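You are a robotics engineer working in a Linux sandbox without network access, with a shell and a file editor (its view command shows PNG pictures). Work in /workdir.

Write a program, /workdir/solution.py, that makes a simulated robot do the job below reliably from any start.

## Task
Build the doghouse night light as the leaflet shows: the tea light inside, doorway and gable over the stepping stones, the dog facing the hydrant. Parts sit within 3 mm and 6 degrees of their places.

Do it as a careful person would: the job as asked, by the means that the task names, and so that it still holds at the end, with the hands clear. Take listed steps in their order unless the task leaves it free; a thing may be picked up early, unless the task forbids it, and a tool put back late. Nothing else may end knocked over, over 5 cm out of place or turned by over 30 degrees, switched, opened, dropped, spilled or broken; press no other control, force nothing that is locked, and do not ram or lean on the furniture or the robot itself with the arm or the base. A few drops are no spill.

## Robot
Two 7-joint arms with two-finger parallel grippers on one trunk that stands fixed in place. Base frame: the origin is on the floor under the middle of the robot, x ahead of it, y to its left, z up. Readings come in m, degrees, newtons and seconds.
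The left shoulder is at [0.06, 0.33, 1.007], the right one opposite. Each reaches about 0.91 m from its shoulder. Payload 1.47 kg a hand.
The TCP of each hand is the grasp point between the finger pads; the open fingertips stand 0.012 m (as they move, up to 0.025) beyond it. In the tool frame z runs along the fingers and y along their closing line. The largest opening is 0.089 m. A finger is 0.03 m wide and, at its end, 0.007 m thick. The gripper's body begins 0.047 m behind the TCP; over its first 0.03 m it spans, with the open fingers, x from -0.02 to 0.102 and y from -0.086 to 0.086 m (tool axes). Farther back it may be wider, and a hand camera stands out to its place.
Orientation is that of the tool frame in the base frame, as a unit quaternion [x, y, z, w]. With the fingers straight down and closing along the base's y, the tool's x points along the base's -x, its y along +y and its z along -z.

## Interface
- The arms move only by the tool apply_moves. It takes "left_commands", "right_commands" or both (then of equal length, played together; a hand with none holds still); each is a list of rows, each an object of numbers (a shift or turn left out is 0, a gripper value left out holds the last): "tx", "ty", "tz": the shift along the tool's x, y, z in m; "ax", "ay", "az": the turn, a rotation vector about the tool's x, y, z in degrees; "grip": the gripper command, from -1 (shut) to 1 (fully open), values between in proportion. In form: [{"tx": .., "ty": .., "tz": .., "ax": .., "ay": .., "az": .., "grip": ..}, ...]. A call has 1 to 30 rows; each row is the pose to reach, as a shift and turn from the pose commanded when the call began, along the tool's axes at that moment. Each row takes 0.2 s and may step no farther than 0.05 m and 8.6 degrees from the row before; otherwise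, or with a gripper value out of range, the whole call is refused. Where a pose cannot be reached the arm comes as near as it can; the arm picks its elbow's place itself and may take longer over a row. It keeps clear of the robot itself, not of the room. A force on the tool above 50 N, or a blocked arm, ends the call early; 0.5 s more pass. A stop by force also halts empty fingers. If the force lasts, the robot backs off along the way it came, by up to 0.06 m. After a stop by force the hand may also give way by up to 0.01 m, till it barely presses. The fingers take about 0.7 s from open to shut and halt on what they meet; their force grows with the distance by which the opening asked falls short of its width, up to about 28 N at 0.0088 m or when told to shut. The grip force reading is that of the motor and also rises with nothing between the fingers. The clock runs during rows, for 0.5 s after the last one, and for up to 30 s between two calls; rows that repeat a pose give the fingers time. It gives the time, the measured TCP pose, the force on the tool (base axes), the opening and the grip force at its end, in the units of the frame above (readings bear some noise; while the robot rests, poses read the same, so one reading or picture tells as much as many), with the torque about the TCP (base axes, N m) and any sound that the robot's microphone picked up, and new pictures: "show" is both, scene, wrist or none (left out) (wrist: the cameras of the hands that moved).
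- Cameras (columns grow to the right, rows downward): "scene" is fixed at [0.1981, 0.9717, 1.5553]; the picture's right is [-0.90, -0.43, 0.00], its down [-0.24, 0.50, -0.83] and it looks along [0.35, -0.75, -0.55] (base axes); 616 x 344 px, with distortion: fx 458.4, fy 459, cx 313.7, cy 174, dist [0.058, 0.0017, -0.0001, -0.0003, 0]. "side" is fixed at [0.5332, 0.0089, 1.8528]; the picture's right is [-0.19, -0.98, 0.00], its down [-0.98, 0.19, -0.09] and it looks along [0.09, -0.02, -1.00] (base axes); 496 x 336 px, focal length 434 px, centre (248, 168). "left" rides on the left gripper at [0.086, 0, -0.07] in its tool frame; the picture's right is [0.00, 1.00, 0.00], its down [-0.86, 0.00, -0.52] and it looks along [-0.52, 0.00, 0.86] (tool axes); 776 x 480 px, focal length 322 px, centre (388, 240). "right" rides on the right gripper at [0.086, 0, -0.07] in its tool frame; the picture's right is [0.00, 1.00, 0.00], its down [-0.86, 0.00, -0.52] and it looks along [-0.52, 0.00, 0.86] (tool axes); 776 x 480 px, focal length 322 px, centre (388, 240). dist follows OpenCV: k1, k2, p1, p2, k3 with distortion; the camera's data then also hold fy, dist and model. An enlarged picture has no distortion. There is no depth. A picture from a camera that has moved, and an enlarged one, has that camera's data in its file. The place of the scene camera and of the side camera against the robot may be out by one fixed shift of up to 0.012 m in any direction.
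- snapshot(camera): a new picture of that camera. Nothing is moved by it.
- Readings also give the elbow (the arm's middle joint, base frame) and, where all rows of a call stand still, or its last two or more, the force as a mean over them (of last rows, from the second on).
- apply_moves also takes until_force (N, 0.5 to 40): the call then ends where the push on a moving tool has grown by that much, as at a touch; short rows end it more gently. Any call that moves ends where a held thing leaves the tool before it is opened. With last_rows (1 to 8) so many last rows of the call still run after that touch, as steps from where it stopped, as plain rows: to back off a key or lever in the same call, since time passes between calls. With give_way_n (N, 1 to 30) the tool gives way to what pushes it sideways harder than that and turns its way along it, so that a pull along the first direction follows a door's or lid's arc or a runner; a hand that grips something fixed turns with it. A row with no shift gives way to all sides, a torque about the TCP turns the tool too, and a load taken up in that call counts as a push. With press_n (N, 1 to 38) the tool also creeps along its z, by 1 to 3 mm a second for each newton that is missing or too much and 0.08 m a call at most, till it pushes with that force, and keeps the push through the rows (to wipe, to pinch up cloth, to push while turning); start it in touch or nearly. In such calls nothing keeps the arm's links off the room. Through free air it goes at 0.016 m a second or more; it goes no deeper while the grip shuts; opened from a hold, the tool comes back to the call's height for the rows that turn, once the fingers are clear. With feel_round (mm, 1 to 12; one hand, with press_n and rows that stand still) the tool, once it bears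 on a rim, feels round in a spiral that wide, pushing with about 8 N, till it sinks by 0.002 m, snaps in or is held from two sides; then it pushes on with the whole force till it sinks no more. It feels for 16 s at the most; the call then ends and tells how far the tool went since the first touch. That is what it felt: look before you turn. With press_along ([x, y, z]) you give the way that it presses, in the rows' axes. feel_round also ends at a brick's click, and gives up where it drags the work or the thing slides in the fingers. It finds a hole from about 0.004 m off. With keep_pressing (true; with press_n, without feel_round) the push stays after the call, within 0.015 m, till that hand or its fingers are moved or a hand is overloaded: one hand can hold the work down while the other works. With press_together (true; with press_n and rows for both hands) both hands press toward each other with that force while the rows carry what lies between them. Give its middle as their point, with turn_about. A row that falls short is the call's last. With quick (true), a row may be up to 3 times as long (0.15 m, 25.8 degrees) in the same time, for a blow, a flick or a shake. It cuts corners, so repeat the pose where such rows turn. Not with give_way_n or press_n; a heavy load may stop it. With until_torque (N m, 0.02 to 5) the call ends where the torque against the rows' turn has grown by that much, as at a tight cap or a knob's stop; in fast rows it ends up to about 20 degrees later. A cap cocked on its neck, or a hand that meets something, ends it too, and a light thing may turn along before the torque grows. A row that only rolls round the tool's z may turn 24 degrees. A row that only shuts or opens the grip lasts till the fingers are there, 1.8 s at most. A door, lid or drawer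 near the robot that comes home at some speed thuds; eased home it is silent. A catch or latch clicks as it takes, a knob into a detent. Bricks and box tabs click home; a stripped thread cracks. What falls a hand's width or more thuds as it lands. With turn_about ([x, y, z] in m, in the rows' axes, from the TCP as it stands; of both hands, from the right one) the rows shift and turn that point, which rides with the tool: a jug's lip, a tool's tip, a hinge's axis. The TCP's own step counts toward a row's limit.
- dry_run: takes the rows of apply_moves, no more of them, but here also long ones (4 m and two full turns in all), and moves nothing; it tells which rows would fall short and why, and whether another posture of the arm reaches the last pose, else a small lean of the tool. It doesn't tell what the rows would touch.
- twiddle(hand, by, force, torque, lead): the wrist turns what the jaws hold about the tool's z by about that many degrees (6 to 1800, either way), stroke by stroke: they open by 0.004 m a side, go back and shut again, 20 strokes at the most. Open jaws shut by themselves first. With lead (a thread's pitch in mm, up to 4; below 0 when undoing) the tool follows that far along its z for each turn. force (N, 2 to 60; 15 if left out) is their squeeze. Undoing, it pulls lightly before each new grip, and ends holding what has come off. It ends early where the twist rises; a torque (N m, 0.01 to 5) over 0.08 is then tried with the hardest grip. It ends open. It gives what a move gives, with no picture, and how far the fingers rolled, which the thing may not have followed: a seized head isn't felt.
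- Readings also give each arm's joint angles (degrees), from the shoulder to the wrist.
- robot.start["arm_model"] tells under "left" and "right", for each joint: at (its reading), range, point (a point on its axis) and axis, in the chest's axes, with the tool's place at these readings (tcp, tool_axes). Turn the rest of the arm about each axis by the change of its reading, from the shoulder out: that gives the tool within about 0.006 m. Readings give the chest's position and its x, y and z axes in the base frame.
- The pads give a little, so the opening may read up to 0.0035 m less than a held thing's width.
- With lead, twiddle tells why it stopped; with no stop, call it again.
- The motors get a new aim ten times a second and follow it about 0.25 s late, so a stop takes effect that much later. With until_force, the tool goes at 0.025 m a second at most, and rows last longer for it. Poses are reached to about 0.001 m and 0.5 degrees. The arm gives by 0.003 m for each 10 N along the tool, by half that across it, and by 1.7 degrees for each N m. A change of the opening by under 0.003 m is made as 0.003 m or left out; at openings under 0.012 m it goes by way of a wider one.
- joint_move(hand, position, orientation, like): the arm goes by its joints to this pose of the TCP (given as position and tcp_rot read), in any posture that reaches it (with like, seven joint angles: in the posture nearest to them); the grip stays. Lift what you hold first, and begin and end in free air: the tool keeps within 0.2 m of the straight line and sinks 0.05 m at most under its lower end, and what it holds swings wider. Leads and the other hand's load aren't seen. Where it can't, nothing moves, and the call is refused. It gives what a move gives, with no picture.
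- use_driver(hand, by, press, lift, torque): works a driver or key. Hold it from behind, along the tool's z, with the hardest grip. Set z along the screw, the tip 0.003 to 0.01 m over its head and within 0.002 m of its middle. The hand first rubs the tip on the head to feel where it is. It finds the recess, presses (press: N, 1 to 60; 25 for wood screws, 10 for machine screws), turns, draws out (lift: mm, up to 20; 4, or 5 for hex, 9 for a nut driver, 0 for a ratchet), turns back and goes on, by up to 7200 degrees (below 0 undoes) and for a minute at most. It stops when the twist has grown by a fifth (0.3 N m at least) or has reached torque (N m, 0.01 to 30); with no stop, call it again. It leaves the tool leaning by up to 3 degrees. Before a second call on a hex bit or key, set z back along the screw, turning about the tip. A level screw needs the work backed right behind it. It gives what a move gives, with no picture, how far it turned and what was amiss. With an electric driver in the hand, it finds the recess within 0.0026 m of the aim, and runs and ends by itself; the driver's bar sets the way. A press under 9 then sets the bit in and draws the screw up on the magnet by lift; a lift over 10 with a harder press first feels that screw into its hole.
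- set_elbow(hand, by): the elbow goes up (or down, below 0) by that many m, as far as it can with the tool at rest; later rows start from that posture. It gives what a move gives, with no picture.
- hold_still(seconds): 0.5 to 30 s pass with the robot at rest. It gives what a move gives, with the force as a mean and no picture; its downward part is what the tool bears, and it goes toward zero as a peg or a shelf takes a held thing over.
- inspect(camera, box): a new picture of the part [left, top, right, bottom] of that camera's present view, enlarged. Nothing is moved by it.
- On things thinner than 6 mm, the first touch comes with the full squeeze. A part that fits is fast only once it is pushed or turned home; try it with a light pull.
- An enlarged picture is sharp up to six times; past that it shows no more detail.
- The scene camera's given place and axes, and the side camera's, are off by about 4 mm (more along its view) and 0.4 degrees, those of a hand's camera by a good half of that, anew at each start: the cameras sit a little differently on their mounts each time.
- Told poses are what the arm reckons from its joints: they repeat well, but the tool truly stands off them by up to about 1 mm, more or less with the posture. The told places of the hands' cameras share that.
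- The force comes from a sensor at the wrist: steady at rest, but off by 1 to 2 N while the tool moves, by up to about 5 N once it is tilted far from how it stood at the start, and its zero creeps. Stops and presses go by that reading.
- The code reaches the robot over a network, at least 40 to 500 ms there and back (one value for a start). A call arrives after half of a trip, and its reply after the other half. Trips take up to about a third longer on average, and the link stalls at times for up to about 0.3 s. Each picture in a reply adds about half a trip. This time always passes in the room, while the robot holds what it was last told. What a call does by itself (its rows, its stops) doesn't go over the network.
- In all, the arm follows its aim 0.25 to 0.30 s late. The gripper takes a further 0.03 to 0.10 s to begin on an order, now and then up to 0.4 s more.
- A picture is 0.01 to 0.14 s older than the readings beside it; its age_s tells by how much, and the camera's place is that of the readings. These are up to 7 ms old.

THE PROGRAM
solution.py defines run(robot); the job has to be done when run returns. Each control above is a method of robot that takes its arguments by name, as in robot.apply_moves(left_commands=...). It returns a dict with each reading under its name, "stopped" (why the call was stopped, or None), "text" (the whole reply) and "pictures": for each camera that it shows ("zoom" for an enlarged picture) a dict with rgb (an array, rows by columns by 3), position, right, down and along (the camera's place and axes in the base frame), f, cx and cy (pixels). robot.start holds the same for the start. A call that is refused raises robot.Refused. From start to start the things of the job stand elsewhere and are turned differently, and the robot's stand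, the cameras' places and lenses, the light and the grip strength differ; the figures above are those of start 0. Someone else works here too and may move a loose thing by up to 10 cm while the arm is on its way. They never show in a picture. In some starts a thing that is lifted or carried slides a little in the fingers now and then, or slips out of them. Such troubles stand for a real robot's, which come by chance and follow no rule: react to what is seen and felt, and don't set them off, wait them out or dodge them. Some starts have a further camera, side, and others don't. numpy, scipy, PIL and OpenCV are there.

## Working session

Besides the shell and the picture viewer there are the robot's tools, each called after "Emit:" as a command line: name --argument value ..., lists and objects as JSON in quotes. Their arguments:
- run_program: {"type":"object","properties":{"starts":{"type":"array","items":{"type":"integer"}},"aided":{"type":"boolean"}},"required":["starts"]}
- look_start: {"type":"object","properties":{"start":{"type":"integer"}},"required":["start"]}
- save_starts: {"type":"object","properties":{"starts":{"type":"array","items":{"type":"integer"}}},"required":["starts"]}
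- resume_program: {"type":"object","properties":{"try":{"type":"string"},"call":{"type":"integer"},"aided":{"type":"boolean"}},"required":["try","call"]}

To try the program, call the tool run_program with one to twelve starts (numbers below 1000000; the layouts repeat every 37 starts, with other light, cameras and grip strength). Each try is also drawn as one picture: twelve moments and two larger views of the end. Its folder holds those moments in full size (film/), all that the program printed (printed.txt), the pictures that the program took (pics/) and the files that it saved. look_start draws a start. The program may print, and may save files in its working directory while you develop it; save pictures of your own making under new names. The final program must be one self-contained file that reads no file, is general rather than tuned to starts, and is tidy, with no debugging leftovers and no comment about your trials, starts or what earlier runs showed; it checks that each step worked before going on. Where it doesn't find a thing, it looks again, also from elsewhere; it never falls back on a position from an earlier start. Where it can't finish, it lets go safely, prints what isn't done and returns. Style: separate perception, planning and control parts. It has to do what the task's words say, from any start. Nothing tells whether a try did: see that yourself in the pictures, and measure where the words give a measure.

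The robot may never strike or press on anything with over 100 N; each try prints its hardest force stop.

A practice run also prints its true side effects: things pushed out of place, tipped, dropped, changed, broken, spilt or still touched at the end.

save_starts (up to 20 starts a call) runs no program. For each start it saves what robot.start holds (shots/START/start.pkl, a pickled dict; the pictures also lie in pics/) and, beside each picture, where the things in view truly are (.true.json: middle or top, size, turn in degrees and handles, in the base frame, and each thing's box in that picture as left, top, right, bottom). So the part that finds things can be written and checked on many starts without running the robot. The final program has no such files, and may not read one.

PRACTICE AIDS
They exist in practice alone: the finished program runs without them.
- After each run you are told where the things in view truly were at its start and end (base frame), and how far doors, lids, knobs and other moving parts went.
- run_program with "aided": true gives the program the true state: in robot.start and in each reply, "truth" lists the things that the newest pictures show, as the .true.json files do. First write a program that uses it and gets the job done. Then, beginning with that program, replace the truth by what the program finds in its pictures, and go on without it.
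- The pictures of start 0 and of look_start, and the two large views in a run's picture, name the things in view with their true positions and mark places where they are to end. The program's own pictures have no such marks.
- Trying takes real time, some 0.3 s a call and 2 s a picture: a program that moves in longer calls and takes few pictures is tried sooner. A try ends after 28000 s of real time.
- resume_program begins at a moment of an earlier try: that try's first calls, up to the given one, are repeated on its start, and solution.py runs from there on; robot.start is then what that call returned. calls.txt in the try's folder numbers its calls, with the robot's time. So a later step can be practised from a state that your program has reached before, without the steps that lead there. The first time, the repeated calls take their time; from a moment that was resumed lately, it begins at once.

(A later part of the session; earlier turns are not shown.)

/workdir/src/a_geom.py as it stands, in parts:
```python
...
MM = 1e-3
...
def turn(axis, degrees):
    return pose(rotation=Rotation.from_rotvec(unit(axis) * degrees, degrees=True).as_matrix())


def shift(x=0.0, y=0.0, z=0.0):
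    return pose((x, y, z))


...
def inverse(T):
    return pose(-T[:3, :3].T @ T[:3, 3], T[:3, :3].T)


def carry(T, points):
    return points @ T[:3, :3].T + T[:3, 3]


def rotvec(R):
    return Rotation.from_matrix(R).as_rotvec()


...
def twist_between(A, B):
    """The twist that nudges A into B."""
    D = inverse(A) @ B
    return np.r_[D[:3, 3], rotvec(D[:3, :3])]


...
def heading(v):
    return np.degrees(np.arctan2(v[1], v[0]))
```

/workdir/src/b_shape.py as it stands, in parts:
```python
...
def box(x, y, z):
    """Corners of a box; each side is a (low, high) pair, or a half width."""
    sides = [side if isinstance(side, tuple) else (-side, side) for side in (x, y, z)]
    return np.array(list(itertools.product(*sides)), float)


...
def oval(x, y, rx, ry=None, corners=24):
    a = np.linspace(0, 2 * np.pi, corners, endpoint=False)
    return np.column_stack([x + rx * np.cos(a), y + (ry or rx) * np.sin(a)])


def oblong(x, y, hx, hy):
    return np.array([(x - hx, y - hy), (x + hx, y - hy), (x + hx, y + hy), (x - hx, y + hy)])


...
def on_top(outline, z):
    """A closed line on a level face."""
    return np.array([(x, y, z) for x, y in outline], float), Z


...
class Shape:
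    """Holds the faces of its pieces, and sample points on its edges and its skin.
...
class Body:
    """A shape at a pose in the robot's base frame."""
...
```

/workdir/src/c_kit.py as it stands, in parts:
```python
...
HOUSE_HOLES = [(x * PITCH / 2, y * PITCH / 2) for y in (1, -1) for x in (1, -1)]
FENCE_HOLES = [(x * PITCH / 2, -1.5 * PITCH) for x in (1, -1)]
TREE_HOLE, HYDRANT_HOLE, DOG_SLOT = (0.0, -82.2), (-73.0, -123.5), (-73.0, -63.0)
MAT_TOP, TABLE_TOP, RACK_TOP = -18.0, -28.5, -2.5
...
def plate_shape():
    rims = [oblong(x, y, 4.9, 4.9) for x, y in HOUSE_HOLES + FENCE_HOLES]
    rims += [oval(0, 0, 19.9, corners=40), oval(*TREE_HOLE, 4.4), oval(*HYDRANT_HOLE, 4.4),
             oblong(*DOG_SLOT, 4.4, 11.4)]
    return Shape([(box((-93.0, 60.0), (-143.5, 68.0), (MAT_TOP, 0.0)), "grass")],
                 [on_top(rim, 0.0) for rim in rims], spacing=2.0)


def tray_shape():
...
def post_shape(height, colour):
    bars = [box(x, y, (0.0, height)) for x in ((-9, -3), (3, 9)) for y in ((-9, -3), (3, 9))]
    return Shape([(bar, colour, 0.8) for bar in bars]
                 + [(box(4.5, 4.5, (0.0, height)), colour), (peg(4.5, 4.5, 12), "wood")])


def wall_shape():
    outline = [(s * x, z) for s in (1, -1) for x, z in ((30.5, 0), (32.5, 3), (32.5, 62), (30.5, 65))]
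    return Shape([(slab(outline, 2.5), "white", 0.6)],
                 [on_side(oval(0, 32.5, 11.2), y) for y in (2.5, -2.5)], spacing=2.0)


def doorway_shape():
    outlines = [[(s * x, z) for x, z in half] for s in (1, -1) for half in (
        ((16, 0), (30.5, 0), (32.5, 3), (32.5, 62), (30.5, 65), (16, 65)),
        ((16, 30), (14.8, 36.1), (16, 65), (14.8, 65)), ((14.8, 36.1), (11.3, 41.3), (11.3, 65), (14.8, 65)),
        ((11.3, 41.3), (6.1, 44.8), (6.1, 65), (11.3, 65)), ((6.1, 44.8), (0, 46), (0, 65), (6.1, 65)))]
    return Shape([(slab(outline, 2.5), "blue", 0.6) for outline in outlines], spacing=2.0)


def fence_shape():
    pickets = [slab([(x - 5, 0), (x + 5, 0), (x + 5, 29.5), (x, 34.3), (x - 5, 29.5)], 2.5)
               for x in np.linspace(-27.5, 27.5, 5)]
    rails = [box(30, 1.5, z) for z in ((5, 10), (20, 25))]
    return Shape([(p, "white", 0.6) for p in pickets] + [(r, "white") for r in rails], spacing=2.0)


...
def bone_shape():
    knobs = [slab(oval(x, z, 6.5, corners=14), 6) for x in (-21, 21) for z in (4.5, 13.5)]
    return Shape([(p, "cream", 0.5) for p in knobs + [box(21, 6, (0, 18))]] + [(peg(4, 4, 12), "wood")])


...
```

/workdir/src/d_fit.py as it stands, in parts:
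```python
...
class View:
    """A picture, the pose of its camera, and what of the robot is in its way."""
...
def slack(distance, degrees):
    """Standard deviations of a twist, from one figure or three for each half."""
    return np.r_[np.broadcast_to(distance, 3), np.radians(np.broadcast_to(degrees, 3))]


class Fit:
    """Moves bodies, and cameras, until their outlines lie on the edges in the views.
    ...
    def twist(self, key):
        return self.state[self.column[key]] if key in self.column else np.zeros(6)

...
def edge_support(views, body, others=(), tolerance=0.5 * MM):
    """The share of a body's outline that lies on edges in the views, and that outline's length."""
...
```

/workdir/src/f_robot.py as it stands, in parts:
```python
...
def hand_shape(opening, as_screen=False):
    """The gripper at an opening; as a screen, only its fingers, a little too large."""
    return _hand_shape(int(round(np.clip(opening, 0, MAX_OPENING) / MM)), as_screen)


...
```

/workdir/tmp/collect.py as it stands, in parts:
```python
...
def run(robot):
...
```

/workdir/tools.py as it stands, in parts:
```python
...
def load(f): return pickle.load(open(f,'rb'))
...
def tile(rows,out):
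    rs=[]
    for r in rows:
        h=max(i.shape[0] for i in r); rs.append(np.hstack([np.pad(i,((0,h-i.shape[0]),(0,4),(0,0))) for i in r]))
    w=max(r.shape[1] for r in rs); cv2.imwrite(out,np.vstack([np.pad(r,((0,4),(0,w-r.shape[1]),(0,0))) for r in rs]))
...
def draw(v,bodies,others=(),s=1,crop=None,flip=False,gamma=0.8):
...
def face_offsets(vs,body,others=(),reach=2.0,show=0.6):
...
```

```bash
cd /workdir; for d in runs/012_*; do echo $d $(stat -c '%y' $d/solution.py | cut -c12-19) $(stat -c '%y' $d/survey.pkl | cut -c12-19) $(cat $d/printed.txt); done; df -h /workdir | tail -1; mkdir -p data; for d in runs/011_* runs/012_*; do cp $d/survey.pkl data/s${d##*start}.pkl; done; ls data; python3 - <<'E'
exec(open('/workdir/tools.py').read())
ims=[]
for n in (2,9,15,16,25,28):
    d=load(f'data/s{n}.pkl')
    ims.append([cv2.resize(cv2.imdecode(d['views'][k]['rgb'],1)[:,:,::-1],None,fx=.62,fy=.62,interpolation=cv2.INTER_AREA) for k in (1,4,6,10)])
tile(ims,'tmp/m1.png')
E
```

```text
runs/012_start1 15:31:02 15:32:06
runs/012_start15 15:31:02 15:32:10
runs/012_start16 15:30:40 15:31:43
runs/012_start19 15:30:40 15:31:50
runs/012_start2 15:31:02 15:32:07
runs/012_start25 15:30:40 15:31:46
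runs/012_start28 15:31:23 15:32:29
runs/012_start30 15:31:02 15:32:02
runs/012_start31 15:30:39 15:31:45
runs/012_start9 15:31:21 15:32:30
/dev/vda        252G  2.1G   80G   3% /
s0.pkl
s1.pkl
s15.pkl
s16.pkl
s19.pkl
s2.pkl
s25.pkl
s28.pkl
s30.pkl
s31.pkl
s5.pkl
s9.pkl
```

View /workdir/tmp/m1.png

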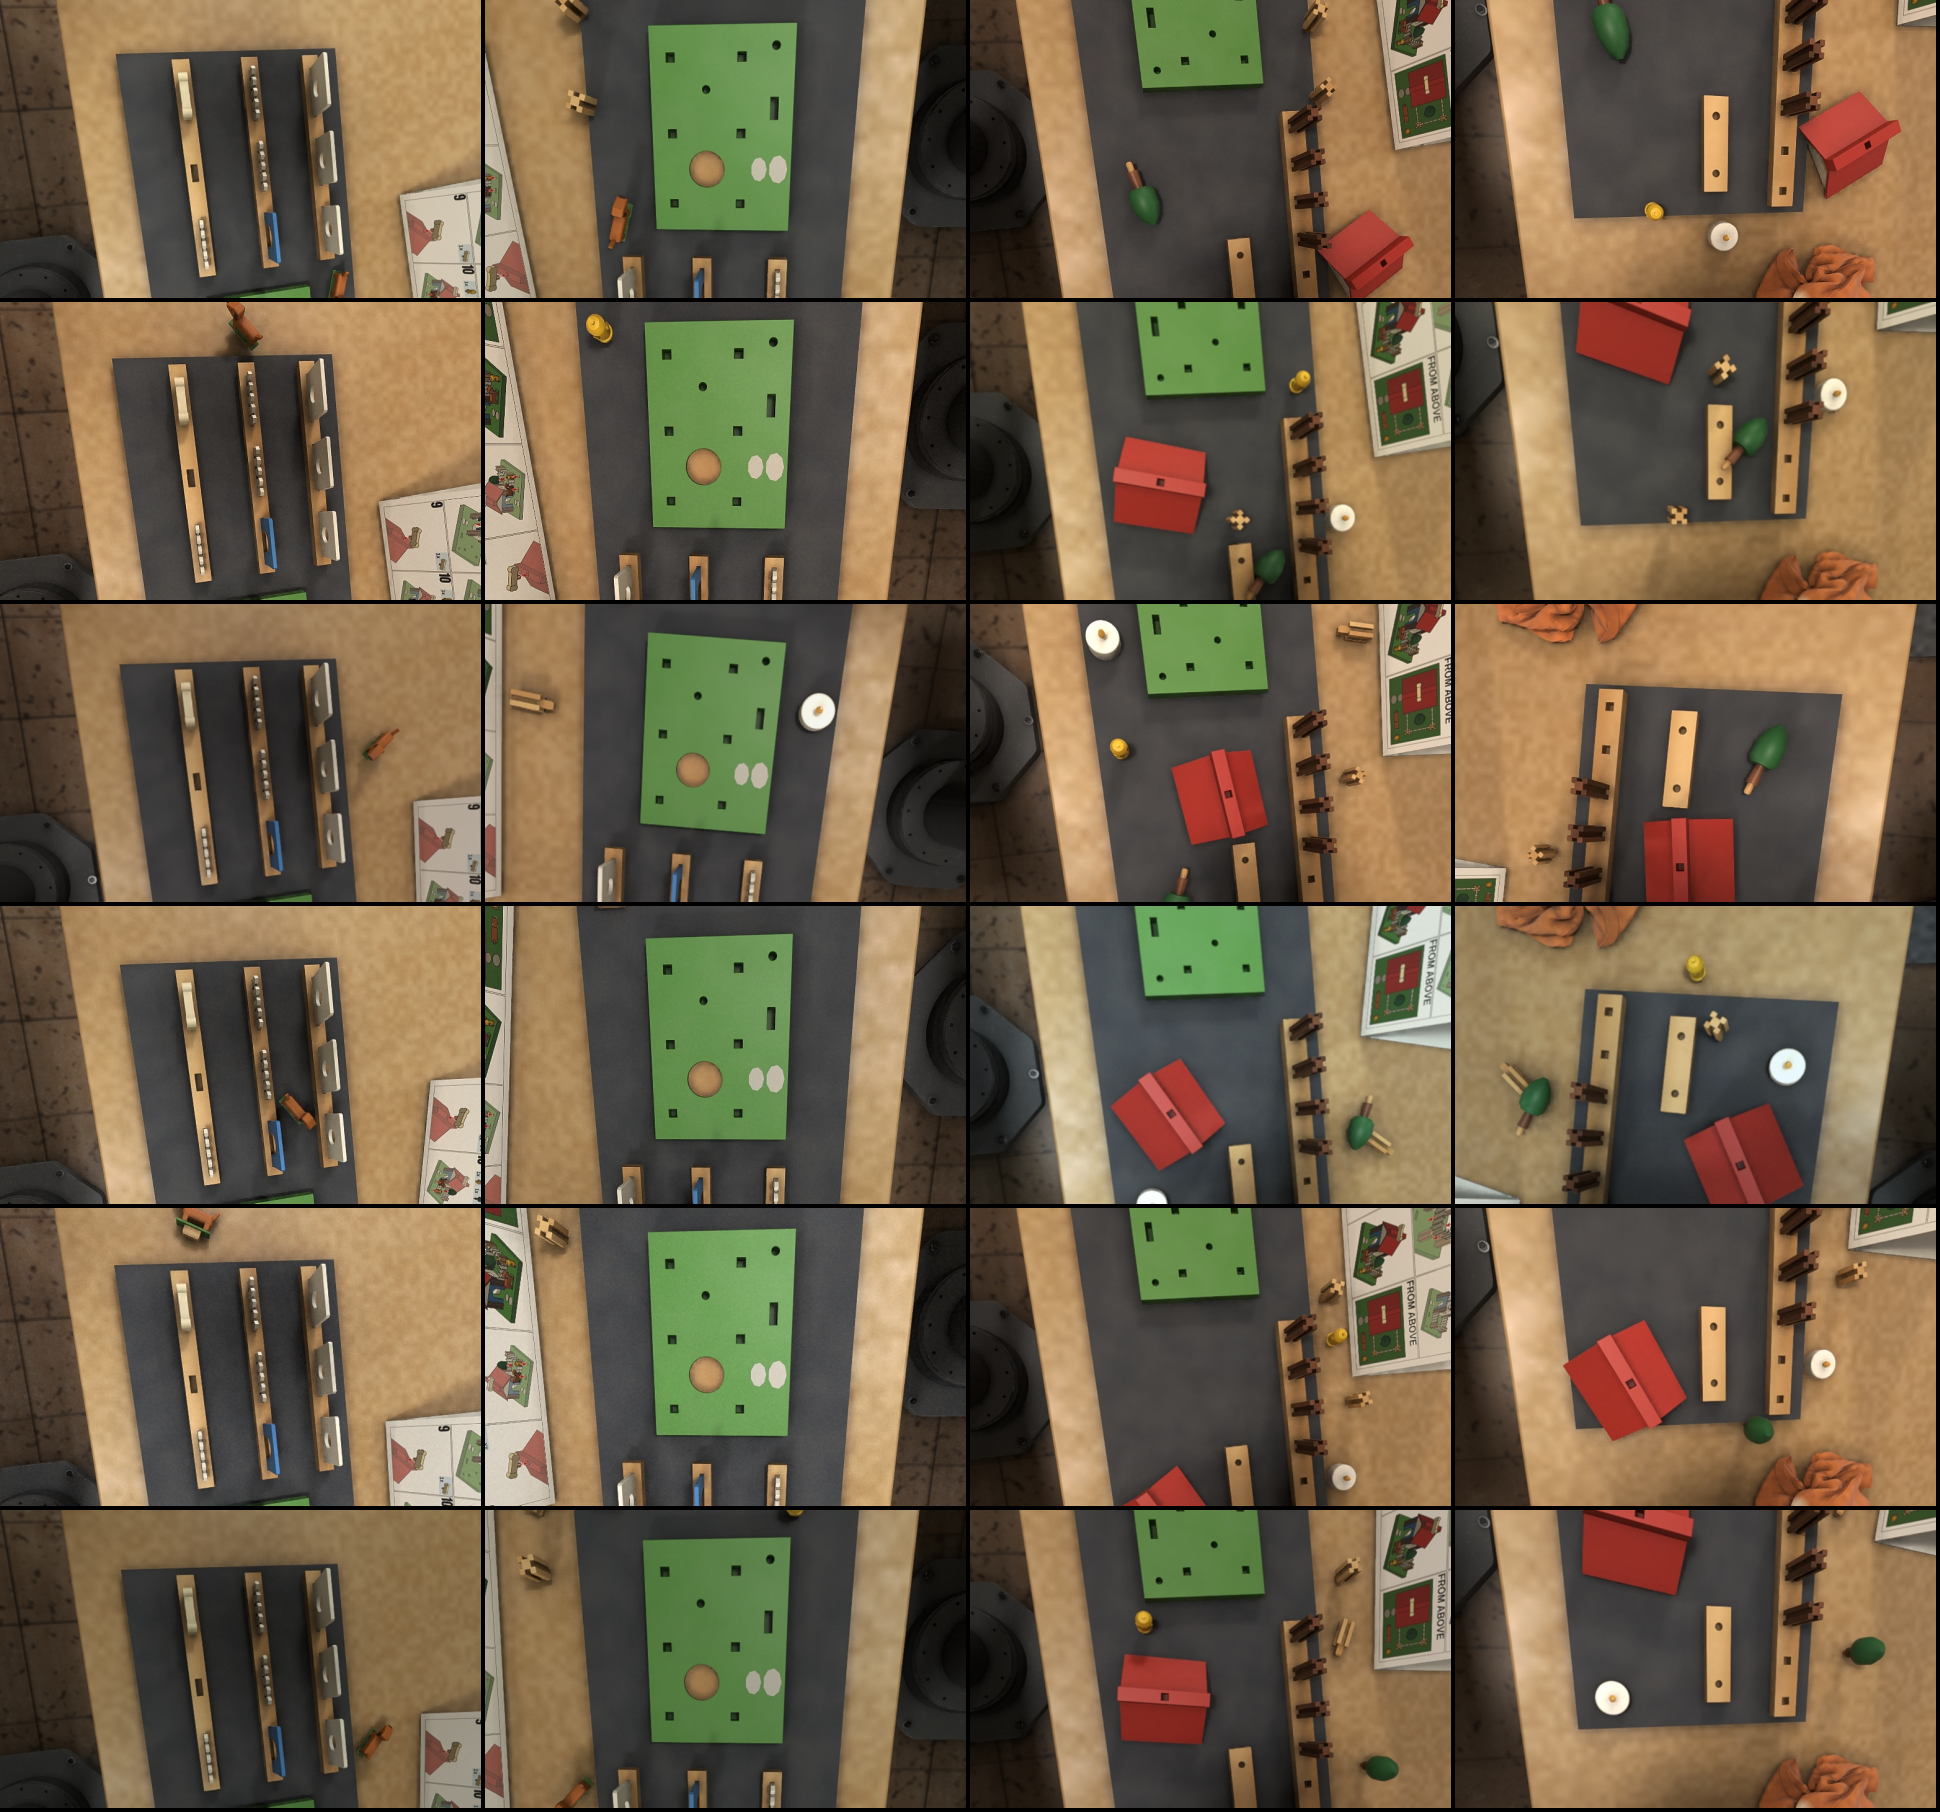

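```bash
cd /workdir && cat > dev.py <<'E'
exec(open('/workdir/tools.py').read())
import time,json,glob,os
for _f in ('f_robot','g_motion'): exec(open(f'/workdir/src/{_f}.py').read())
def survey_views(n):
    d=load(f'/workdir/data/s{n}.pkl'); vs=[]
    for v in d['views']:
        pic=dict(v,rgb=cv2.imdecode(v['rgb'],1))
        w=View(pic,v['T'],v['side'],[Body(hand_shape(v['opening'],True),v['tool'])]); w.rec=v; vs.append(w)
    return vs,d['K']
def truth(n):
    out=[]
    for f in glob.glob(f'/workdir/shots/{n%37}/pics/*.true.json'):
        j=json.load(open(f)); j=j if isinstance(j,list) else j['things']
        for t in j:
            if not any(t['name']==o['name'] and np.allclose(t['middle'],o['middle']) for o in out): out.append(t)
    return out
E
python3 - <<'E'
exec(open('/workdir/dev.py').read())
f=glob.glob('shots/0/pics/*.true.json')[0]; print(open(f).read()[:600])
S=dict(plate=plate_shape(),tray=tray_shape(),post=post_shape(68,'bark'),wall=wall_shape(),door=doorway_shape(),fence=fence_shape(),bone=bone_shape())
R=[('post',95,y,-2.5) for y in(-195,-245,-295,-345)]+[('wall',90,y,-16) for y in(150,245,340)]+[('door',5,150,-16),('fence',5,245,-16),('fence',5,340,-16),('fence',-85,150,-16),('bone',-85,340,-1)]
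for n in (0,1,2,5,9,15,16,19,25,28,30,31):
    vs,K=survey_views(n); t=time.time()
    plate,tray=Body(S['plate'],K),Body(S['tray'],K)
    parts=[Body(S[k],K@shift(x*MM,y*MM,z*MM)@turn(Z,90)) for k,x,y,z in R]
    F=Fit(vs,{plate:slack(.004,(.1,.1,1)),tray:slack(.005,(.1,.1,1))},others=parts,view_slack=slack(.0007,.1),mount_slack=slack(.003,.35)).run((6,4,3,2,1.2,.8))
    t1=time.time()-t
    for p,(k,x,y,z) in zip(parts,R): p.T=tray.T@shift(x*MM,y*MM,z*MM)@turn(Z,90)
    Fit(vs,{p:slack(.001,1.5) for p in parts},others=[plate,tray]).run((2,1.2,.8))
    print(n,'tray',(tray.T[:3,3]*1e3).round(1),round(heading(tray.T[:3,0]),2),'plate',(twist_between(tray.T,plate.T)*np.r_[[1e3]*3,[57.3]*3]).round(1),'L',(F.twist('left')*np.r_[[1e3]*3,[57.3]*3]).round(2),'R',(F.twist('right')*np.r_[[1e3]*3,[57.3]*3]).round(2),round(t1,1),round(time.time()-t,1))
    print('    ',[round(edge_support(vs,b,[o for o in [plate,tray,*parts] if o is not b],.8*MM)[0],2).item() for b in [plate,tray,*parts]])
    if n in(0,16): print(np.array([carry(inverse(tray.T),p.T[:3,3])*1e3 for p in parts]).round(1).T)
    pickle.dump(dict(cams=[v.T for v in vs],plate=plate.T,tray=tray.T,parts=[(r[0],p.T) for r,p in zip(R,parts)]),open(f'data/c{n}.pkl','wb'))
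E
```

```text
{"time_s": 0.0, "things": [{"name": "house post", "centre": [0.745, -0.19, 0.794], "size": [0.018, 0.018, 0.08], "yaw": -90.0, "tilt": 0, "foot_top_z": [0.754, 0.834], "box": [302, 95, 313, 109]}, {"name": "house post", "centre": [0.745, -0.24, 0.794], "size": [0.018, 0.018, 0.08], "yaw": -90.0, "tilt": 0, "foot_top_z": [0.754, 0.834], "box": [321, 91, 334, 106]}, {"name": "house post", "centre": [0.745, -0.29, 0.794], "size": [0.018, 0.018, 0.08], "yaw": -90.0, "tilt": 0, "foot_top_z": [0.754, 0.834], "box": [340, 87, 354, 102]}, {"name": "house post", "centre": [0.745, -0.34, 0.794], "size":
0 tray [652.6   5.3 760.9] 0.26 plate [-5.8  1.8  8.8 -0.1  0.9 -0.1] L [ 4.7  -0.08 -1.8  -0.31 -0.47 -0.22] R [ 1.18  0.36 -3.07 -0.17 -0.18 -0.09] 0.9 1.6
     [0.88, 0.59, 0.71, 0.41, 0.44, 0.51, 0.77, 0.79, 0.78, 0.46, 0.4, 0.49, 0.4, 0.45]
[[  92.6   93.6   93.9   94.4   87.3   87.8   88.4    1.4    5.1    6.4  -84.2  -84.5]
 [-198.  -243.3 -293.9 -341.3  150.2  243.7  338.7  149.9  245.   340.9  149.1  340.9]
 [   2.7   -0.1   -0.2   -3.    -9.7  -10.5  -11.9  -15.8  -16.2  -16.2  -15.2    0.3]]
1 tray [651.1 101.3 764.4] 0.32 plate [-4.3  7.5  8.4  0.1  1.2 -0.1] L [-0.18  0.58 -2.62 -0.17  0.28 -0.05] R [ 3.01 -1.52 -4.31 -0.2  -0.4  -0.29] 0.9 1.7
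     [0.86, 0.64, 0.68, 0.5, 0.53, 0.43, 0.68, 0.77, 0.74, 0.71, 0.58, 0.6, 0.36, 0.62]
2 tray [601.5  55.4 765.3] 0.18 plate [-4.2  2.9  7.3 -0.2  1.2 -0.2] L [-1.19  0.88 -5.9  -0.53  0.1  -0.01] R [ 0.87  4.05 -6.55  0.26 -0.21 -0.29] 0.9 1.7
     [0.89, 0.61, 0.78, 0.65, 0.5, 0.5, 0.84, 0.8, 0.79, 0.83, 0.65, 0.61, 0.36, 0.55]
5 tray [600.1 -44.9 765.7] 0.29 plate [-4.1  3.2  7.1 -0.1  1.3 -0.1] L [-4.82 -0.82 -2.85 -0.25  0.35  0.1 ] R [-0.57  2.06 -8.07 -0.24 -0.15 -0.26] 0.8 1.6
     [0.92, 0.62, 0.62, 0.53, 0.58, 0.53, 0.82, 0.8, 0.76, 0.82, 0.62, 0.61, 0.36, 0.57]
9 tray [602.  103.5 763.5] 0.42 plate [-4.5  5.   7.9 -0.1  1.3 -0.1] L [ 1.1   2.23  0.61 -0.2   0.21 -0.61] R [ 3.24  2.59 -6.12  0.25 -0.48 -0.8 ] 0.8 1.5
     [0.85, 0.62, 0.7, 0.56, 0.47, 0.38, 0.79, 0.67, 0.64, 0.78, 0.62, 0.6, 0.37, 0.51]
15 tray [651.5 -44.6 761.5] 0.06 plate [-4.8  3.2  8.9 -0.   1.  -0.2] L [-0.14  1.21 -0.24  0.28  0.12  0.17] R [ 0.84  0.07 -4.79 -0.2  -0.61 -0.03] 0.9 1.6
     [0.89, 0.61, 0.68, 0.48, 0.42, 0.48, 0.81, 0.74, 0.79, 0.77, 0.59, 0.59, 0.44, 0.47]
16 tray [652.1 101.5 764.5] 0.26 plate [-5.2  7.8  8.8  0.   0.9 -0.1] L [-2.31  1.31 -1.21 -0.14  0.01  0.07] R [ 1.37  1.13 -8.06 -0.01 -0.3  -0.41] 1.0 1.7
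     [0.83, 0.62, 0.53, 0.44, 0.46, 0.44, 0.72, 0.8, 0.75, 0.54, 0.6, 0.61, 0.42, 0.65]
[[  93.3   92.7   92.7   93.9   89.5   90.4   90.6    3.6    5.3    5.5  -84.3  -84.7]
 [-192.6 -243.  -294.  -340.5  150.3  245.1  340.7  150.2  244.9  340.1  147.9  340.2]
 [   0.9   -0.3   -0.3    0.4  -14.5  -15.4  -15.5  -14.2  -15.1  -15.8  -15.6   -0.5]]
19 tray [651.3   5.3 762.1] 0.12 plate [-5.   2.5  8.9  0.   0.9 -0.2] L [ 0.83 -0.67 -5.12 -0.01  0.28 -0.23] R [ 3.36 -1.29 -6.46 -0.12 -0.23 -0.33] 0.8 1.5
     [0.87, 0.6, 0.58, 0.53, 0.44, 0.44, 0.84, 0.77, 0.79, 0.77, 0.49, 0.51, 0.38, 0.54]
25 tray [600.9 103.3 762.7] 0.28 plate [-4.5  4.1  8.7  0.1  1.3 -0.1] L [-1.29  1.85  4.57 -0.06  0.16 -0.21] R [ 0.6   2.78 -6.46 -0.01  0.03 -0.06] 0.9 1.7
     [0.88, 0.59, 0.74, 0.53, 0.54, 0.47, 0.79, 0.75, 0.66, 0.72, 0.52, 0.49, 0.4, 0.51]
28 tray [601.5  56.7 762.1] 0.28 plate [-5.1  1.7  8.7 -0.1  1.  -0.2] L [-0.45  0.05 -0.51  0.06  0.01 -0.07] R [ 3.58  4.47 -2.92  0.31 -0.42 -0.28] 0.9 1.6
     [0.87, 0.62, 0.6, 0.49, 0.41, 0.42, 0.86, 0.8, 0.8, 0.76, 0.53, 0.53, 0.42, 0.59]
30 tray [601.1 153.7 762.6] 0.3 plate [-4.3  4.5  8.4  0.   1.4 -0.1] L [-0.05  1.41 -2.    0.09  0.16 -0.25] R [ 1.43  2.71 -6.83  0.43 -0.11 -0.43] 0.9 1.6
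     [0.86, 0.64, 0.68, 0.6, 0.59, 0.58, 0.75, 0.77, 0.72, 0.81, 0.49, 0.49, 0.31, 0.5]
31 tray [650.8 104.3 764.9] 0.21 plate [-4.   4.8  7.7  0.1  1.4 -0.1] L [-3.09  3.03 -4.3  -0.05  0.2  -0.17] R [ 2.37  3.61 -5.4  -0.12  0.06 -0.25] 1.0 1.7
     [0.89, 0.64, 0.76, 0.61, 0.59, 0.6, 0.78, 0.78, 0.76, 0.83, 0.5, 0.5, 0.33, 0.5]
```

```bash
cd /workdir && cat >> dev.py <<'E'
S=dict(plate=plate_shape(),tray=tray_shape(),post=post_shape(68,'bark'),wall=wall_shape(),door=doorway_shape(),fence=fence_shape(),bone=bone_shape())
def calibrated(n):
    vs,K=survey_views(n); c=load(f'/workdir/data/c{n}.pkl')
    for v,T in zip(vs,c['cams']): v.T=v.told=T
    return vs,Body(S['plate'],c['plate']),Body(S['tray'],c['tray']),[Body(S[k],T) for k,T in c['parts']]
E
python3 - <<'E'
exec(open('/workdir/dev.py').read())
vs,K=survey_views(5)
plate,tray=Body(S['plate'],K),Body(S['tray'],shift(.6,-.045,.7685))
F=Fit(vs,{plate:slack(.004,(.1,.1,1))},view_slack=slack(.0007,.1),mount_slack=slack(.003,.35)).run((6,4,3,2,1.2,.8))
print(K[:3,3],plate.T[:3,3],np.degrees(rotvec(plate.T[:3,:3])),F.twist('left'),F.twist('right'))
tile([[draw(vs[k],[plate,tray],s=1.2) for k in r] for r in((2,3),(7,11))],'tmp/m1.png')
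E
```

```text
[ 0.5958 -0.0442  0.768 ] [ 0.5964 -0.0418  0.7696] [ 0.0684  0.1022 -0.0402] [-0.0028  0.     -0.0014  0.0015  0.0004  0.0042] [-0.0007  0.0015 -0.0039 -0.0005 -0.0028  0.0011]
```

View /workdir/tmp/m1.png

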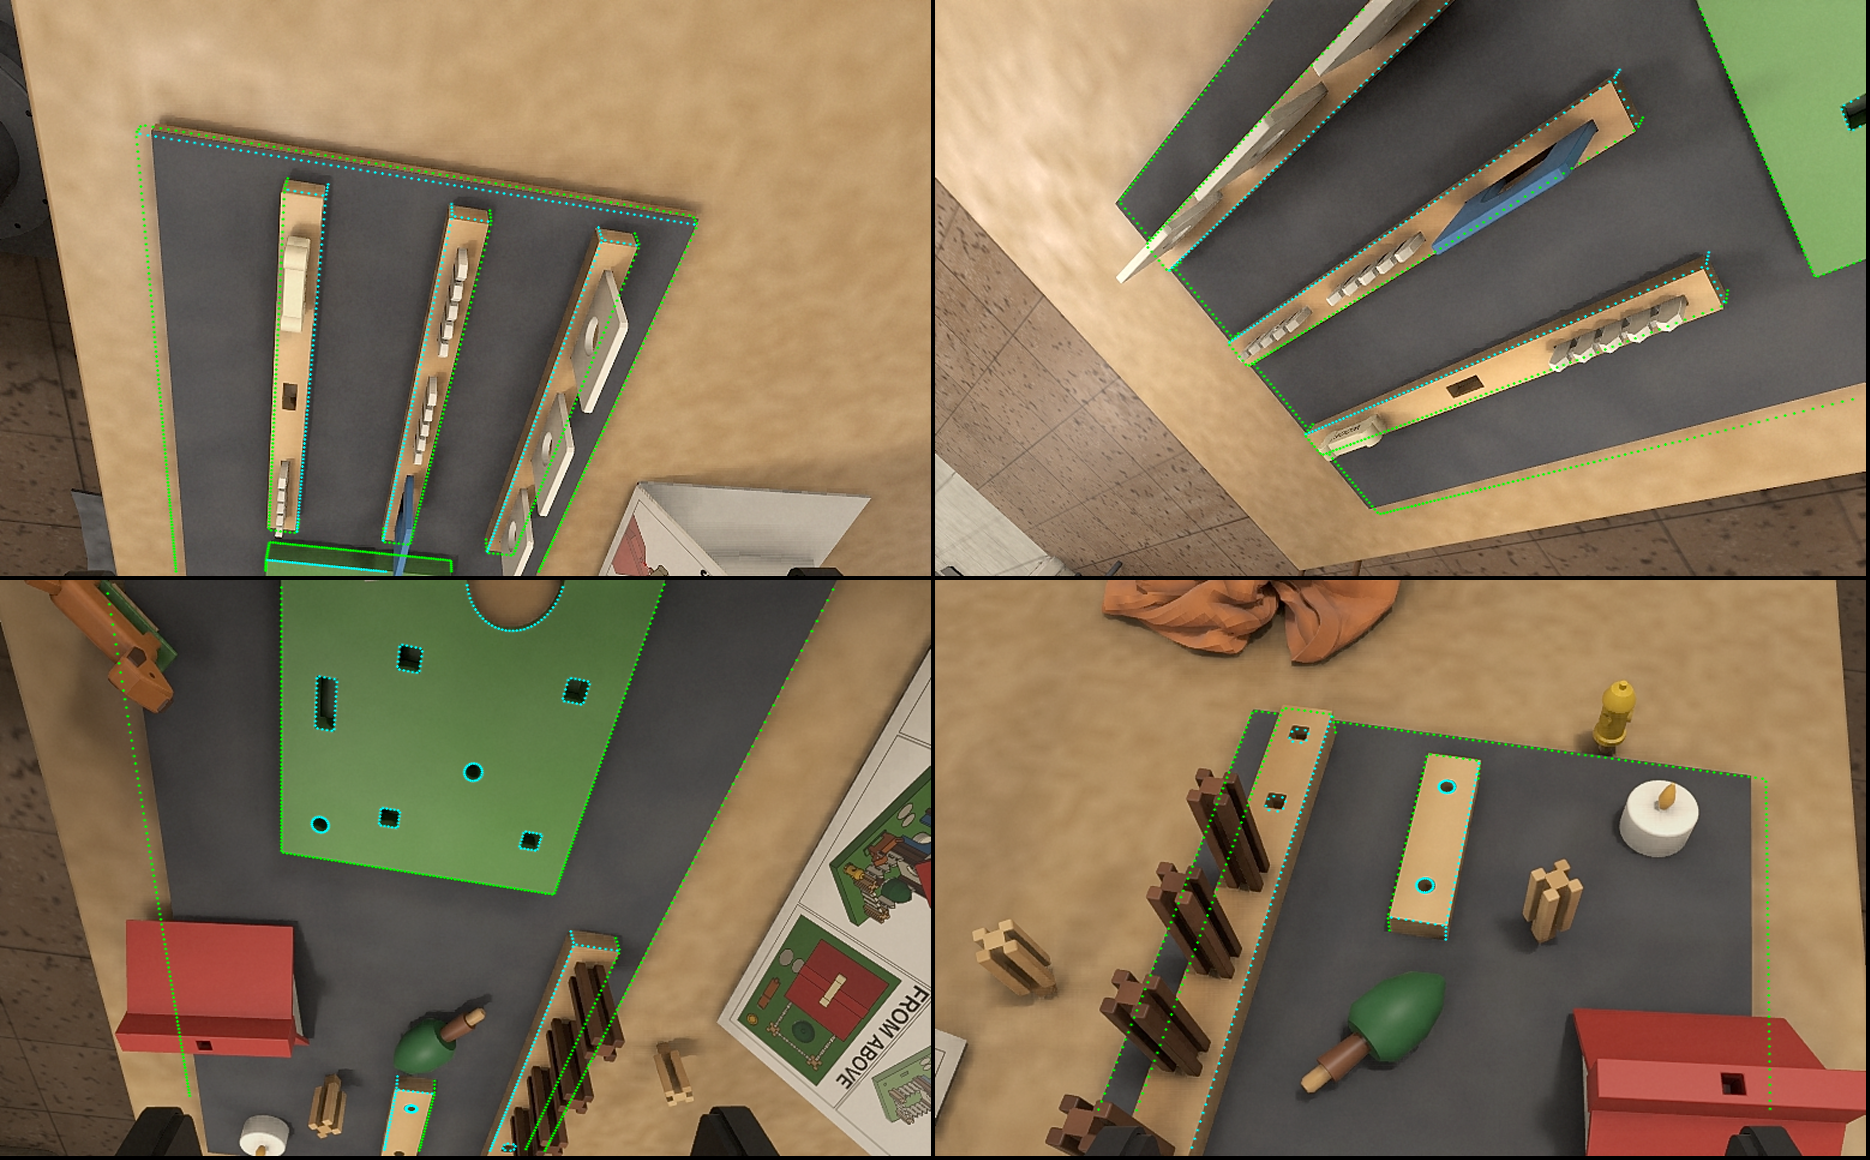

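```bash
cd /workdir && python3 - <<'E'
exec(open('/workdir/dev.py').read())
def tray2(front=-165,lt=-0.5,rt=-2.5):
    racks = [box((x - 11, x + 11), (105.0, 395.0), (-18,lt)) for x in (90, 5, -85)]
    racks += [box((80.0, 110.0), (-465.0, -175.0), (-18,rt)), box((-10.0, 20.0), (-445.0, -335.0), (-18,rt))]
    rims = [oblong(95, y, 4.9, 4.9) for y in (-395, -445)] + [oval(5, y, 4.4) for y in (-357, -423)]
    mat = box((front, 135.0), (-475.0, 405.0), (TABLE_TOP, MAT_TOP))
    return Shape([(mat, "mat")] + [(rack, "wood", 0.3) for rack in racks],[on_top(rim, rt) for rim in rims], spacing=4.0)
sh=tray2()
R=[('post',95,y,-2.5) for y in(-195,-245,-295,-345)]+[('wall',90,y,-16) for y in(150,245,340)]+[('door',5,150,-16),('fence',5,245,-16),('fence',5,340,-16),('fence',-85,150,-16),('bone',-85,340,-1)]
for n,o in ((5,(.6,-.045)),(0,(.65,.005)),(30,(.6,.155))):
    vs,K=survey_views(n)
    plate,tray=Body(S['plate'],K),Body(sh,shift(*o,.7685))
    parts=[Body(S[k],tray.T@shift(x*MM,y*MM,z*MM)@turn(Z,90)) for k,x,y,z in R]
    F=Fit(vs,{plate:slack(.004,(.1,.1,1))},view_slack=slack(.0007,.1),mount_slack=slack(.003,.35)).run((6,4,3,2,1.2,.8))
    for v in vs: v.told=v.rec['T']
    F2=Fit(vs,{plate:slack(.004,(.1,.1,1)),**{p:slack((.002,.002,.003),.5) for p in parts}},others=[tray],view_slack=slack(.0007,.1),mount_slack=slack(.003,.35)); 
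    for h in('left','right'): F2.state[F2.column[h]]=F.twist(h)
    F2.run((3,2,1.2,.8))
    print(n,'plate',carry(inverse(tray.T),plate.T[:3,3])*1e3,np.degrees(rotvec(plate.T[:3,:3])),F2.twist('left')*1e3,F2.twist('right')*1e3)
    print(np.array([carry(inverse(tray.T),p.T[:3,3])*1e3 for p in parts]).round(1).T)
    face_offsets(vs,tray,[plate,*parts],reach=2.5)
E
```

```text
5 plate [-3.4231  3.2766  1.3803] [ 0.0345  0.0593 -0.0329] [-2.7112  0.3994 -1.4784  0.9934  0.8582  4.7728] [-0.8072  0.9592 -4.1369 -0.4778 -2.644   1.0465]
[[  94.9   95.    94.9   94.8   89.9   89.9   90.     4.3    4.4    4.3  -86.4  -85.8]
 [-195.8 -246.2 -296.6 -346.9  152.1  247.7  343.2  151.7  247.7  343.3  152.2  343.3]
 [  -3.    -2.9   -2.9   -2.8  -15.9  -15.6  -15.2  -15.7  -16.2  -15.9  -16.3   -0.6]]
 piece 0 [-1, 0, 0] 165.0->167.04; [0, -1, 0] 475.0->477.66; [0, 0, -1] 28.5->17.89; [0, 0, 1] -18.0->-18.18; [0, 1, 0] 405.0->408.77; [1, 0, 0] 135.0->135.10
 piece 1 [-1, 0, 0] -79.0->-78.71; [0, -1, 0] -105.0->-106.79; [0, 0, 1] -0.5->-2.84; [0, 1, 0] 395.0->393.74; [1, 0, 0] 101->100.96
 piece 2 [-1, 0, 0] 6.0->6.80; [1, 0, 0] 16.0->15.61
 piece 3 [-1, 0, 0] 96.0->97.33; [1, 0, 0] -74.0->-75.14
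 piece 4 [-1, 0, 0] -80.0->-79.66; [0, -1, 0] 465.0->467.59; [0, 0, 1] -2.5->-1.50; [0, 1, 0] -175.0->-175.64; [1, 0, 0] 110.0->109.94
 piece 5 [-1, 0, 0] 10.0->10.67; [0, -1, 0] 445.0->446.00; [0, 1, 0] -335.0->-336.98; [1, 0, 0] 20.0->19.03
0 plate [-2.182   3.223   1.2427] [ 0.0069 -0.0296 -0.0271] [ 0.9496  1.2892 -1.7773 -1.3792 -2.1886  0.449 ] [ 0.0929  1.8207 -0.3211  0.8205 -1.6742  2.9693]
[[  96.    96.    96.    96.    90.6   90.4   90.3    5.3    5.5    5.4  -85.2  -84.4]
 [-195.8 -246.2 -296.5 -346.8  151.7  246.4  341.4  151.6  246.4  341.5  151.8  341.4]
 [  -2.7   -2.6   -2.4   -2.2  -14.8  -14.   -13.3  -14.6  -13.6  -13.8  -15.6    1.6]]
 piece 0 [-1, 0, 0] 165.0->165.70; [0, -1, 0] 475.0->478.05; [0, 0, -1] 28.5->28.42; [0, 0, 1] -18.0->-18.28; [0, 1, 0] 405.0->404.05; [1, 0, 0] 135.0->136.28
 piece 1 [-1, 0, 0] -79.0->-79.27; [0, -1, 0] -105.0->-106.25; [0, 0, 1] -0.5->-1.23; [0, 1, 0] 395.0->392.27; [1, 0, 0] 101->101.86
 piece 2 [-1, 0, 0] 6.0->5.99; [1, 0, 0] 16.0->16.76
 piece 3 [-1, 0, 0] 96.0->96.02; [1, 0, 0] -74.0->-73.32
 piece 4 [-1, 0, 0] -80.0->-80.76; [0, -1, 0] 465.0->467.74; [0, 0, 1] -2.5->-1.41; [0, 1, 0] -175.0->-175.64; [1, 0, 0] 110.0->111.18
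 piece 5 [-1, 0, 0] 10.0->9.82; [0, -1, 0] 445.0->446.43; [0, 1, 0] -335.0->-337.41; [1, 0, 0] 20.0->19.94
30 plate [-2.604   2.4598  1.6825] [0.0334 0.0049 0.0006] [ 1.0301  0.4238 -1.6088  3.2109 -1.0133 -0.9002] [ 0.3731  1.1179 -3.2124  2.4724 -0.4616 -2.3312]
[[  95.9   95.9   95.9   95.8   90.4   90.3   90.2    5.     4.9    5.   -85.5  -85.4]
 [-196.7 -247.1 -297.7 -348.   151.   246.5  342.   151.1  246.7  342.2  151.1  342.1]
 [  -2.3   -2.1   -2.2   -2.3  -15.4  -15.2  -15.   -15.2  -15.8  -15.8  -16.    -0.7]]
 piece 0 [-1, 0, 0] 165.0->166.06; [0, -1, 0] 475.0->478.79; [0, 0, -1] 28.5->17.75; [0, 0, 1] -18.0->-18.16; [0, 1, 0] 405.0->407.53; [1, 0, 0] 135.0->135.97
 piece 1 [-1, 0, 0] -79.0->-79.02; [0, -1, 0] -105.0->-105.50; [0, 0, 1] -0.5->-2.64; [0, 1, 0] 395.0->392.41; [1, 0, 0] 101->101.88
 piece 2 [-1, 0, 0] 6.0->6.39; [1, 0, 0] 16.0->16.38
 piece 3 [-1, 0, 0] 96.0->96.81; [1, 0, 0] -74.0->-74.17
 piece 4 [-1, 0, 0] -80.0->-80.37; [0, -1, 0] 465.0->468.73; [0, 0, 1] -2.5->-1.12; [0, 1, 0] -175.0->-176.32; [1, 0, 0] 110.0->110.89
 piece 5 [-1, 0, 0] 10.0->9.96; [0, -1, 0] 445.0->447.07; [0, 1, 0] -335.0->-338.21; [1, 0, 0] 20.0->19.86
```

```bash
cd /workdir && sed -i "s/t\['middle'\],o\['middle'\]/t['centre'],o['centre']/" dev.py && python3 - <<'E'
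exec(open('/workdir/dev.py').read())
seen=set()
for t in truth(0):
    if t['name'] not in seen: seen.add(t['name']); print(t['name'],t['size'],t['foot_top_z'],t['tilt'])
def tray2(front=-165,lt=-2,rt=-2):
    racks = [box((x - 11, x + 11), (105.0, 390.0), (-18,lt)) for x in (90, 5, -85)]
    racks += [box((80.0, 110.0), (-465.0, -175.0), (-18,rt)), box((-10.0, 20.0), (-443.0, -335.0), (-18,rt))]
    rims = [oblong(95, y, 4.9, 4.9) for y in (-395, -445)] + [oval(5, y, 4.4) for y in (-357, -423)]
    mat = box((front, 135.0), (-475.0, 405.0), (TABLE_TOP, MAT_TOP))
    return Shape([(mat, "mat")] + [(rack, "wood", 0.3) for rack in racks],[on_top(rim, rt) for rim in rims], spacing=4.0)
sh=tray2()
R=[('post',95,y,-2) for y in(-195,-245,-295,-345)]+[('wall',90,y,-16) for y in(150,245,340)]+[('door',5,150,-16),('fence',5,245,-16),('fence',5,340,-16),('fence',-85,150,-16),('bone',-85,340,-1)]
k=75/75.6
rims=[oblong(0,0,4.9,4.9)]*6+[oval(0,0,19.9,corners=40),oval(0,0,4.4),oval(0,0,4.4),oblong(0,0,4.4,11.4)]
cent=np.array(HOUSE_HOLES+FENCE_HOLES+[(0,0),TREE_HOLE,HYDRANT_HOLE,DOG_SLOT])*k
hs=[]
for r in rims:
    s=Shape([(box(30,30,(-1,0)),'grass')],[on_top(r,0)]); m=s.edge_is_mark
    for a in [a for a in vars(s) if a.startswith('edge_')]: setattr(s,a,getattr(s,a)[m])
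    s.hides=lambda eye,p: np.zeros(len(p),bool); hs.append(s)
pl=Shape([(box((-93*k,60*k),(-143.5*k,68*k),(-18,0)),'grass')],[on_top(r+c,0) for r,c in zip(rims,cent)],spacing=2)
acc=[]
for n,o in ((5,(.6,-.045)),(0,(.65,.005)),(30,(.6,.155)),(25,(.6,.105)),(2,(.6,.055)),(31,(.65,.105))):
    vs,K=survey_views(n); T=shift(*o,.768)
    plate,tray=Body(pl,K),Body(sh,T)
    parts=[Body(S[k_],T@shift(x*MM,y*MM,z*MM)@turn(Z,90)) for k_,x,y,z in R]
    F=Fit(vs,{plate:slack(.004,(.1,.1,1))},view_slack=slack(.0007,.1),mount_slack=slack(.003,.35)).run((6,4,3,2,1.2,.8))
    F2=Fit(vs,{plate:slack(.004,(.1,.1,1))},anchors=parts,others=[tray],view_slack=slack(.0007,.1),mount_slack=slack(.003,.35))
    for h in('left','right'): F2.state[F2.column[h]]=F.twist(h)
    F2.run((3,2,1.2,.8,.6))
    print(n,'plate',carry(inverse(T),plate.T[:3,3])*1e3,np.degrees(rotvec(plate.T[:3,:3])).round(2),(F2.twist('left')*1e3).round(1),(F2.twist('right')*1e3).round(1))
    H=[Body(s,plate.T@shift(*c*MM)) for s,c in zip(hs,cent)]
    Fit(vs,{h:slack((.001,.001,.00001),.01) for h in H},others=parts).run((1.2,.8,.6))
    acc.append([carry(inverse(T),h.T[:3,3])[:2]*1e3 for h in H])
    if n in(5,25): face_offsets(vs,tray,[plate,*parts],reach=2.); face_offsets(vs,plate,[tray,*parts],reach=1.)
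acc=np.array(acc); print(acc.mean(0).round(2).T,(acc-acc.mean(1,keepdims=True)).std(0).round(2).T,sep='\n')
E
```

```text
house post [0.018, 0.018, 0.08] [0.754, 0.834] 0
fence post [0.018, 0.018, 0.05] [0.74, 0.79] 0
window wall [0.065, 0.005, 0.065] [0.753, 0.818] 0
doorway wall [0.065, 0.005, 0.065] [0.753, 0.818] 0
picket fence [0.065, 0.005, 0.034] [0.753, 0.787] 0
wooden dog [0.059, 0.014, 0.049] [0.751, 0.8] 0
bone sign [0.055, 0.012, 0.032] [0.756, 0.788] 0
doghouse roof [0.108, 0.104, 0.06] [0.751, 0.811] 0
5 plate [-2.6365  2.4049  2.4495] [-0.05  0.02  0.  ] [-2.6 -0.3  1.7  1.   1.4  4.3] [-1.4  1.  -2.1 -1.  -1.7  0.8]
 piece 0 [-1, 0, 0] 165.0->165.10; [0, -1, 0] 475.0->475.22; [0, 0, -1] 28.5->26.45; [0, 0, 1] -18.0->-17.22; [0, 1, 0] 405.0->404.75; [1, 0, 0] 135.0->135.00
 piece 1 [-1, 0, 0] -79.0->-78.74; [0, -1, 0] -105.0->-105.04; [0, 0, 1] -2.0->-2.37; [0, 1, 0] 390.0->389.82; [1, 0, 0] 101->100.86
 piece 2 [-1, 0, 0] 6.0->6.12; [1, 0, 0] 16.0->15.99
 piece 3 [-1, 0, 0] 96.0->96.04; [1, 0, 0] -74.0->-74.02
 piece 4 [-1, 0, 0] -80.0->-80.69; [0, -1, 0] 465.0->465.31; [0, 1, 0] -175.0->-174.86; [1, 0, 0] 110.0->110.80
 piece 5 [-1, 0, 0] 10.0->10.11; [0, -1, 0] 443.0->445.18; [0, 1, 0] -335.0->-334.96; [1, 0, 0] 20.0->20.03
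 piece 0 [-1, 0, 0] 92.3->92.26; [0, -1, 0] 142.4->142.37; [0, 0, -1] 18.0->17.76; [0, 0, 1] -0.0->-0.03; [0, 1, 0] 67.5->67.44; [1, 0, 0] 59.5->59.48
0 plate [-2.5764  2.4807  2.4229] [-0.06 -0.01  0.  ] [ 0.9  1.3  1.   0.8 -1.2  0.5] [-0.2  1.2  1.8 -0.3 -1.1  2.4]
30 plate [-2.5116  2.4136  2.3874] [-0.05  0.05  0.  ] [ 0.7 -0.3  1.5  3.2 -0.4 -0.7] [ 0.8 -1.3 -1.1  2.4 -1.3 -2.3]
25 plate [-2.5855  2.3684  2.5711] [-0.03  0.01  0.01] [-1.5  0.2  8.6 -0.7  2.7  0.5] [ 0.4  0.1  0.2 -3.1  1.3  2.9]
 piece 0 [-1, 0, 0] 165.0->164.99; [0, -1, 0] 475.0->475.73; [0, 0, -1] 28.5->26.42; [0, 0, 1] -18.0->-17.27; [0, 1, 0] 405.0->404.61; [1, 0, 0] 135.0->134.90
 piece 1 [-1, 0, 0] -79.0->-78.52; [0, -1, 0] -105.0->-104.77; [0, 0, 1] -2.0->-2.37; [0, 1, 0] 390.0->390.01; [1, 0, 0] 101->1013
 piece 2 [-1, 0, 0] 6.0->6.23; [1, 0, 0] 16.0->16.06
 piece 3 [-1, 0, 0] 96.0->96.19; [1, 0, 0] -74.0->-73.91
 piece 4 [-1, 0, 0] -80.0->-80.54; [0, -1, 0] 465.0->465.55; [0, 1, 0] -175.0->-175.92; [1, 0, 0] 110.0->110.94
 piece 5 [-1, 0, 0] 10.0->10.42; [0, -1, 0] 443.0->445.49; [0, 1, 0] -335.0->-334.83; [1, 0, 0] 20.0->20.25
 piece 0 [-1, 0, 0] 92.3->92.32; [0, -1, 0] 142.4->142.39; [0, 0, -1] 18.0->17.82; [0, 0, 1] -0.0->-0.03; [0, 1, 0] 67.5->67.47; [1, 0, 0] 59.5->59.56
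2 plate [-2.569   2.4467  2.4596] [-0.08 -0.01  0.  ] [ 0.6  1.5 -1.  -4.4 -1.8 -0.2] [ 0.3  0.8  0.8 -1.1 -1.3 -3.4]
31 plate [-2.5914  2.4355  2.2518] [0.01 0.05 0.02] [-2.3  0.7  0.2  0.9  0.7 -0.6] [ 1.7  1.2  2.3 -2.   1.9 -0.9]
[[  34.98  -40.     35.01  -39.96   35.02  -40.01   -2.58   -2.46  -75.02  -74.93]
 [  40.01   39.95  -34.97  -35.   -110.03 -110.06    2.53  -79.02 -120.1   -60.04]]
[[0.04 0.01 0.02 0.03 0.02 0.02 0.05 0.01 0.02 0.05]
 [0.04 0.04 0.03 0.03 0.02 0.02 0.03 0.02 0.03 0.02]]
```

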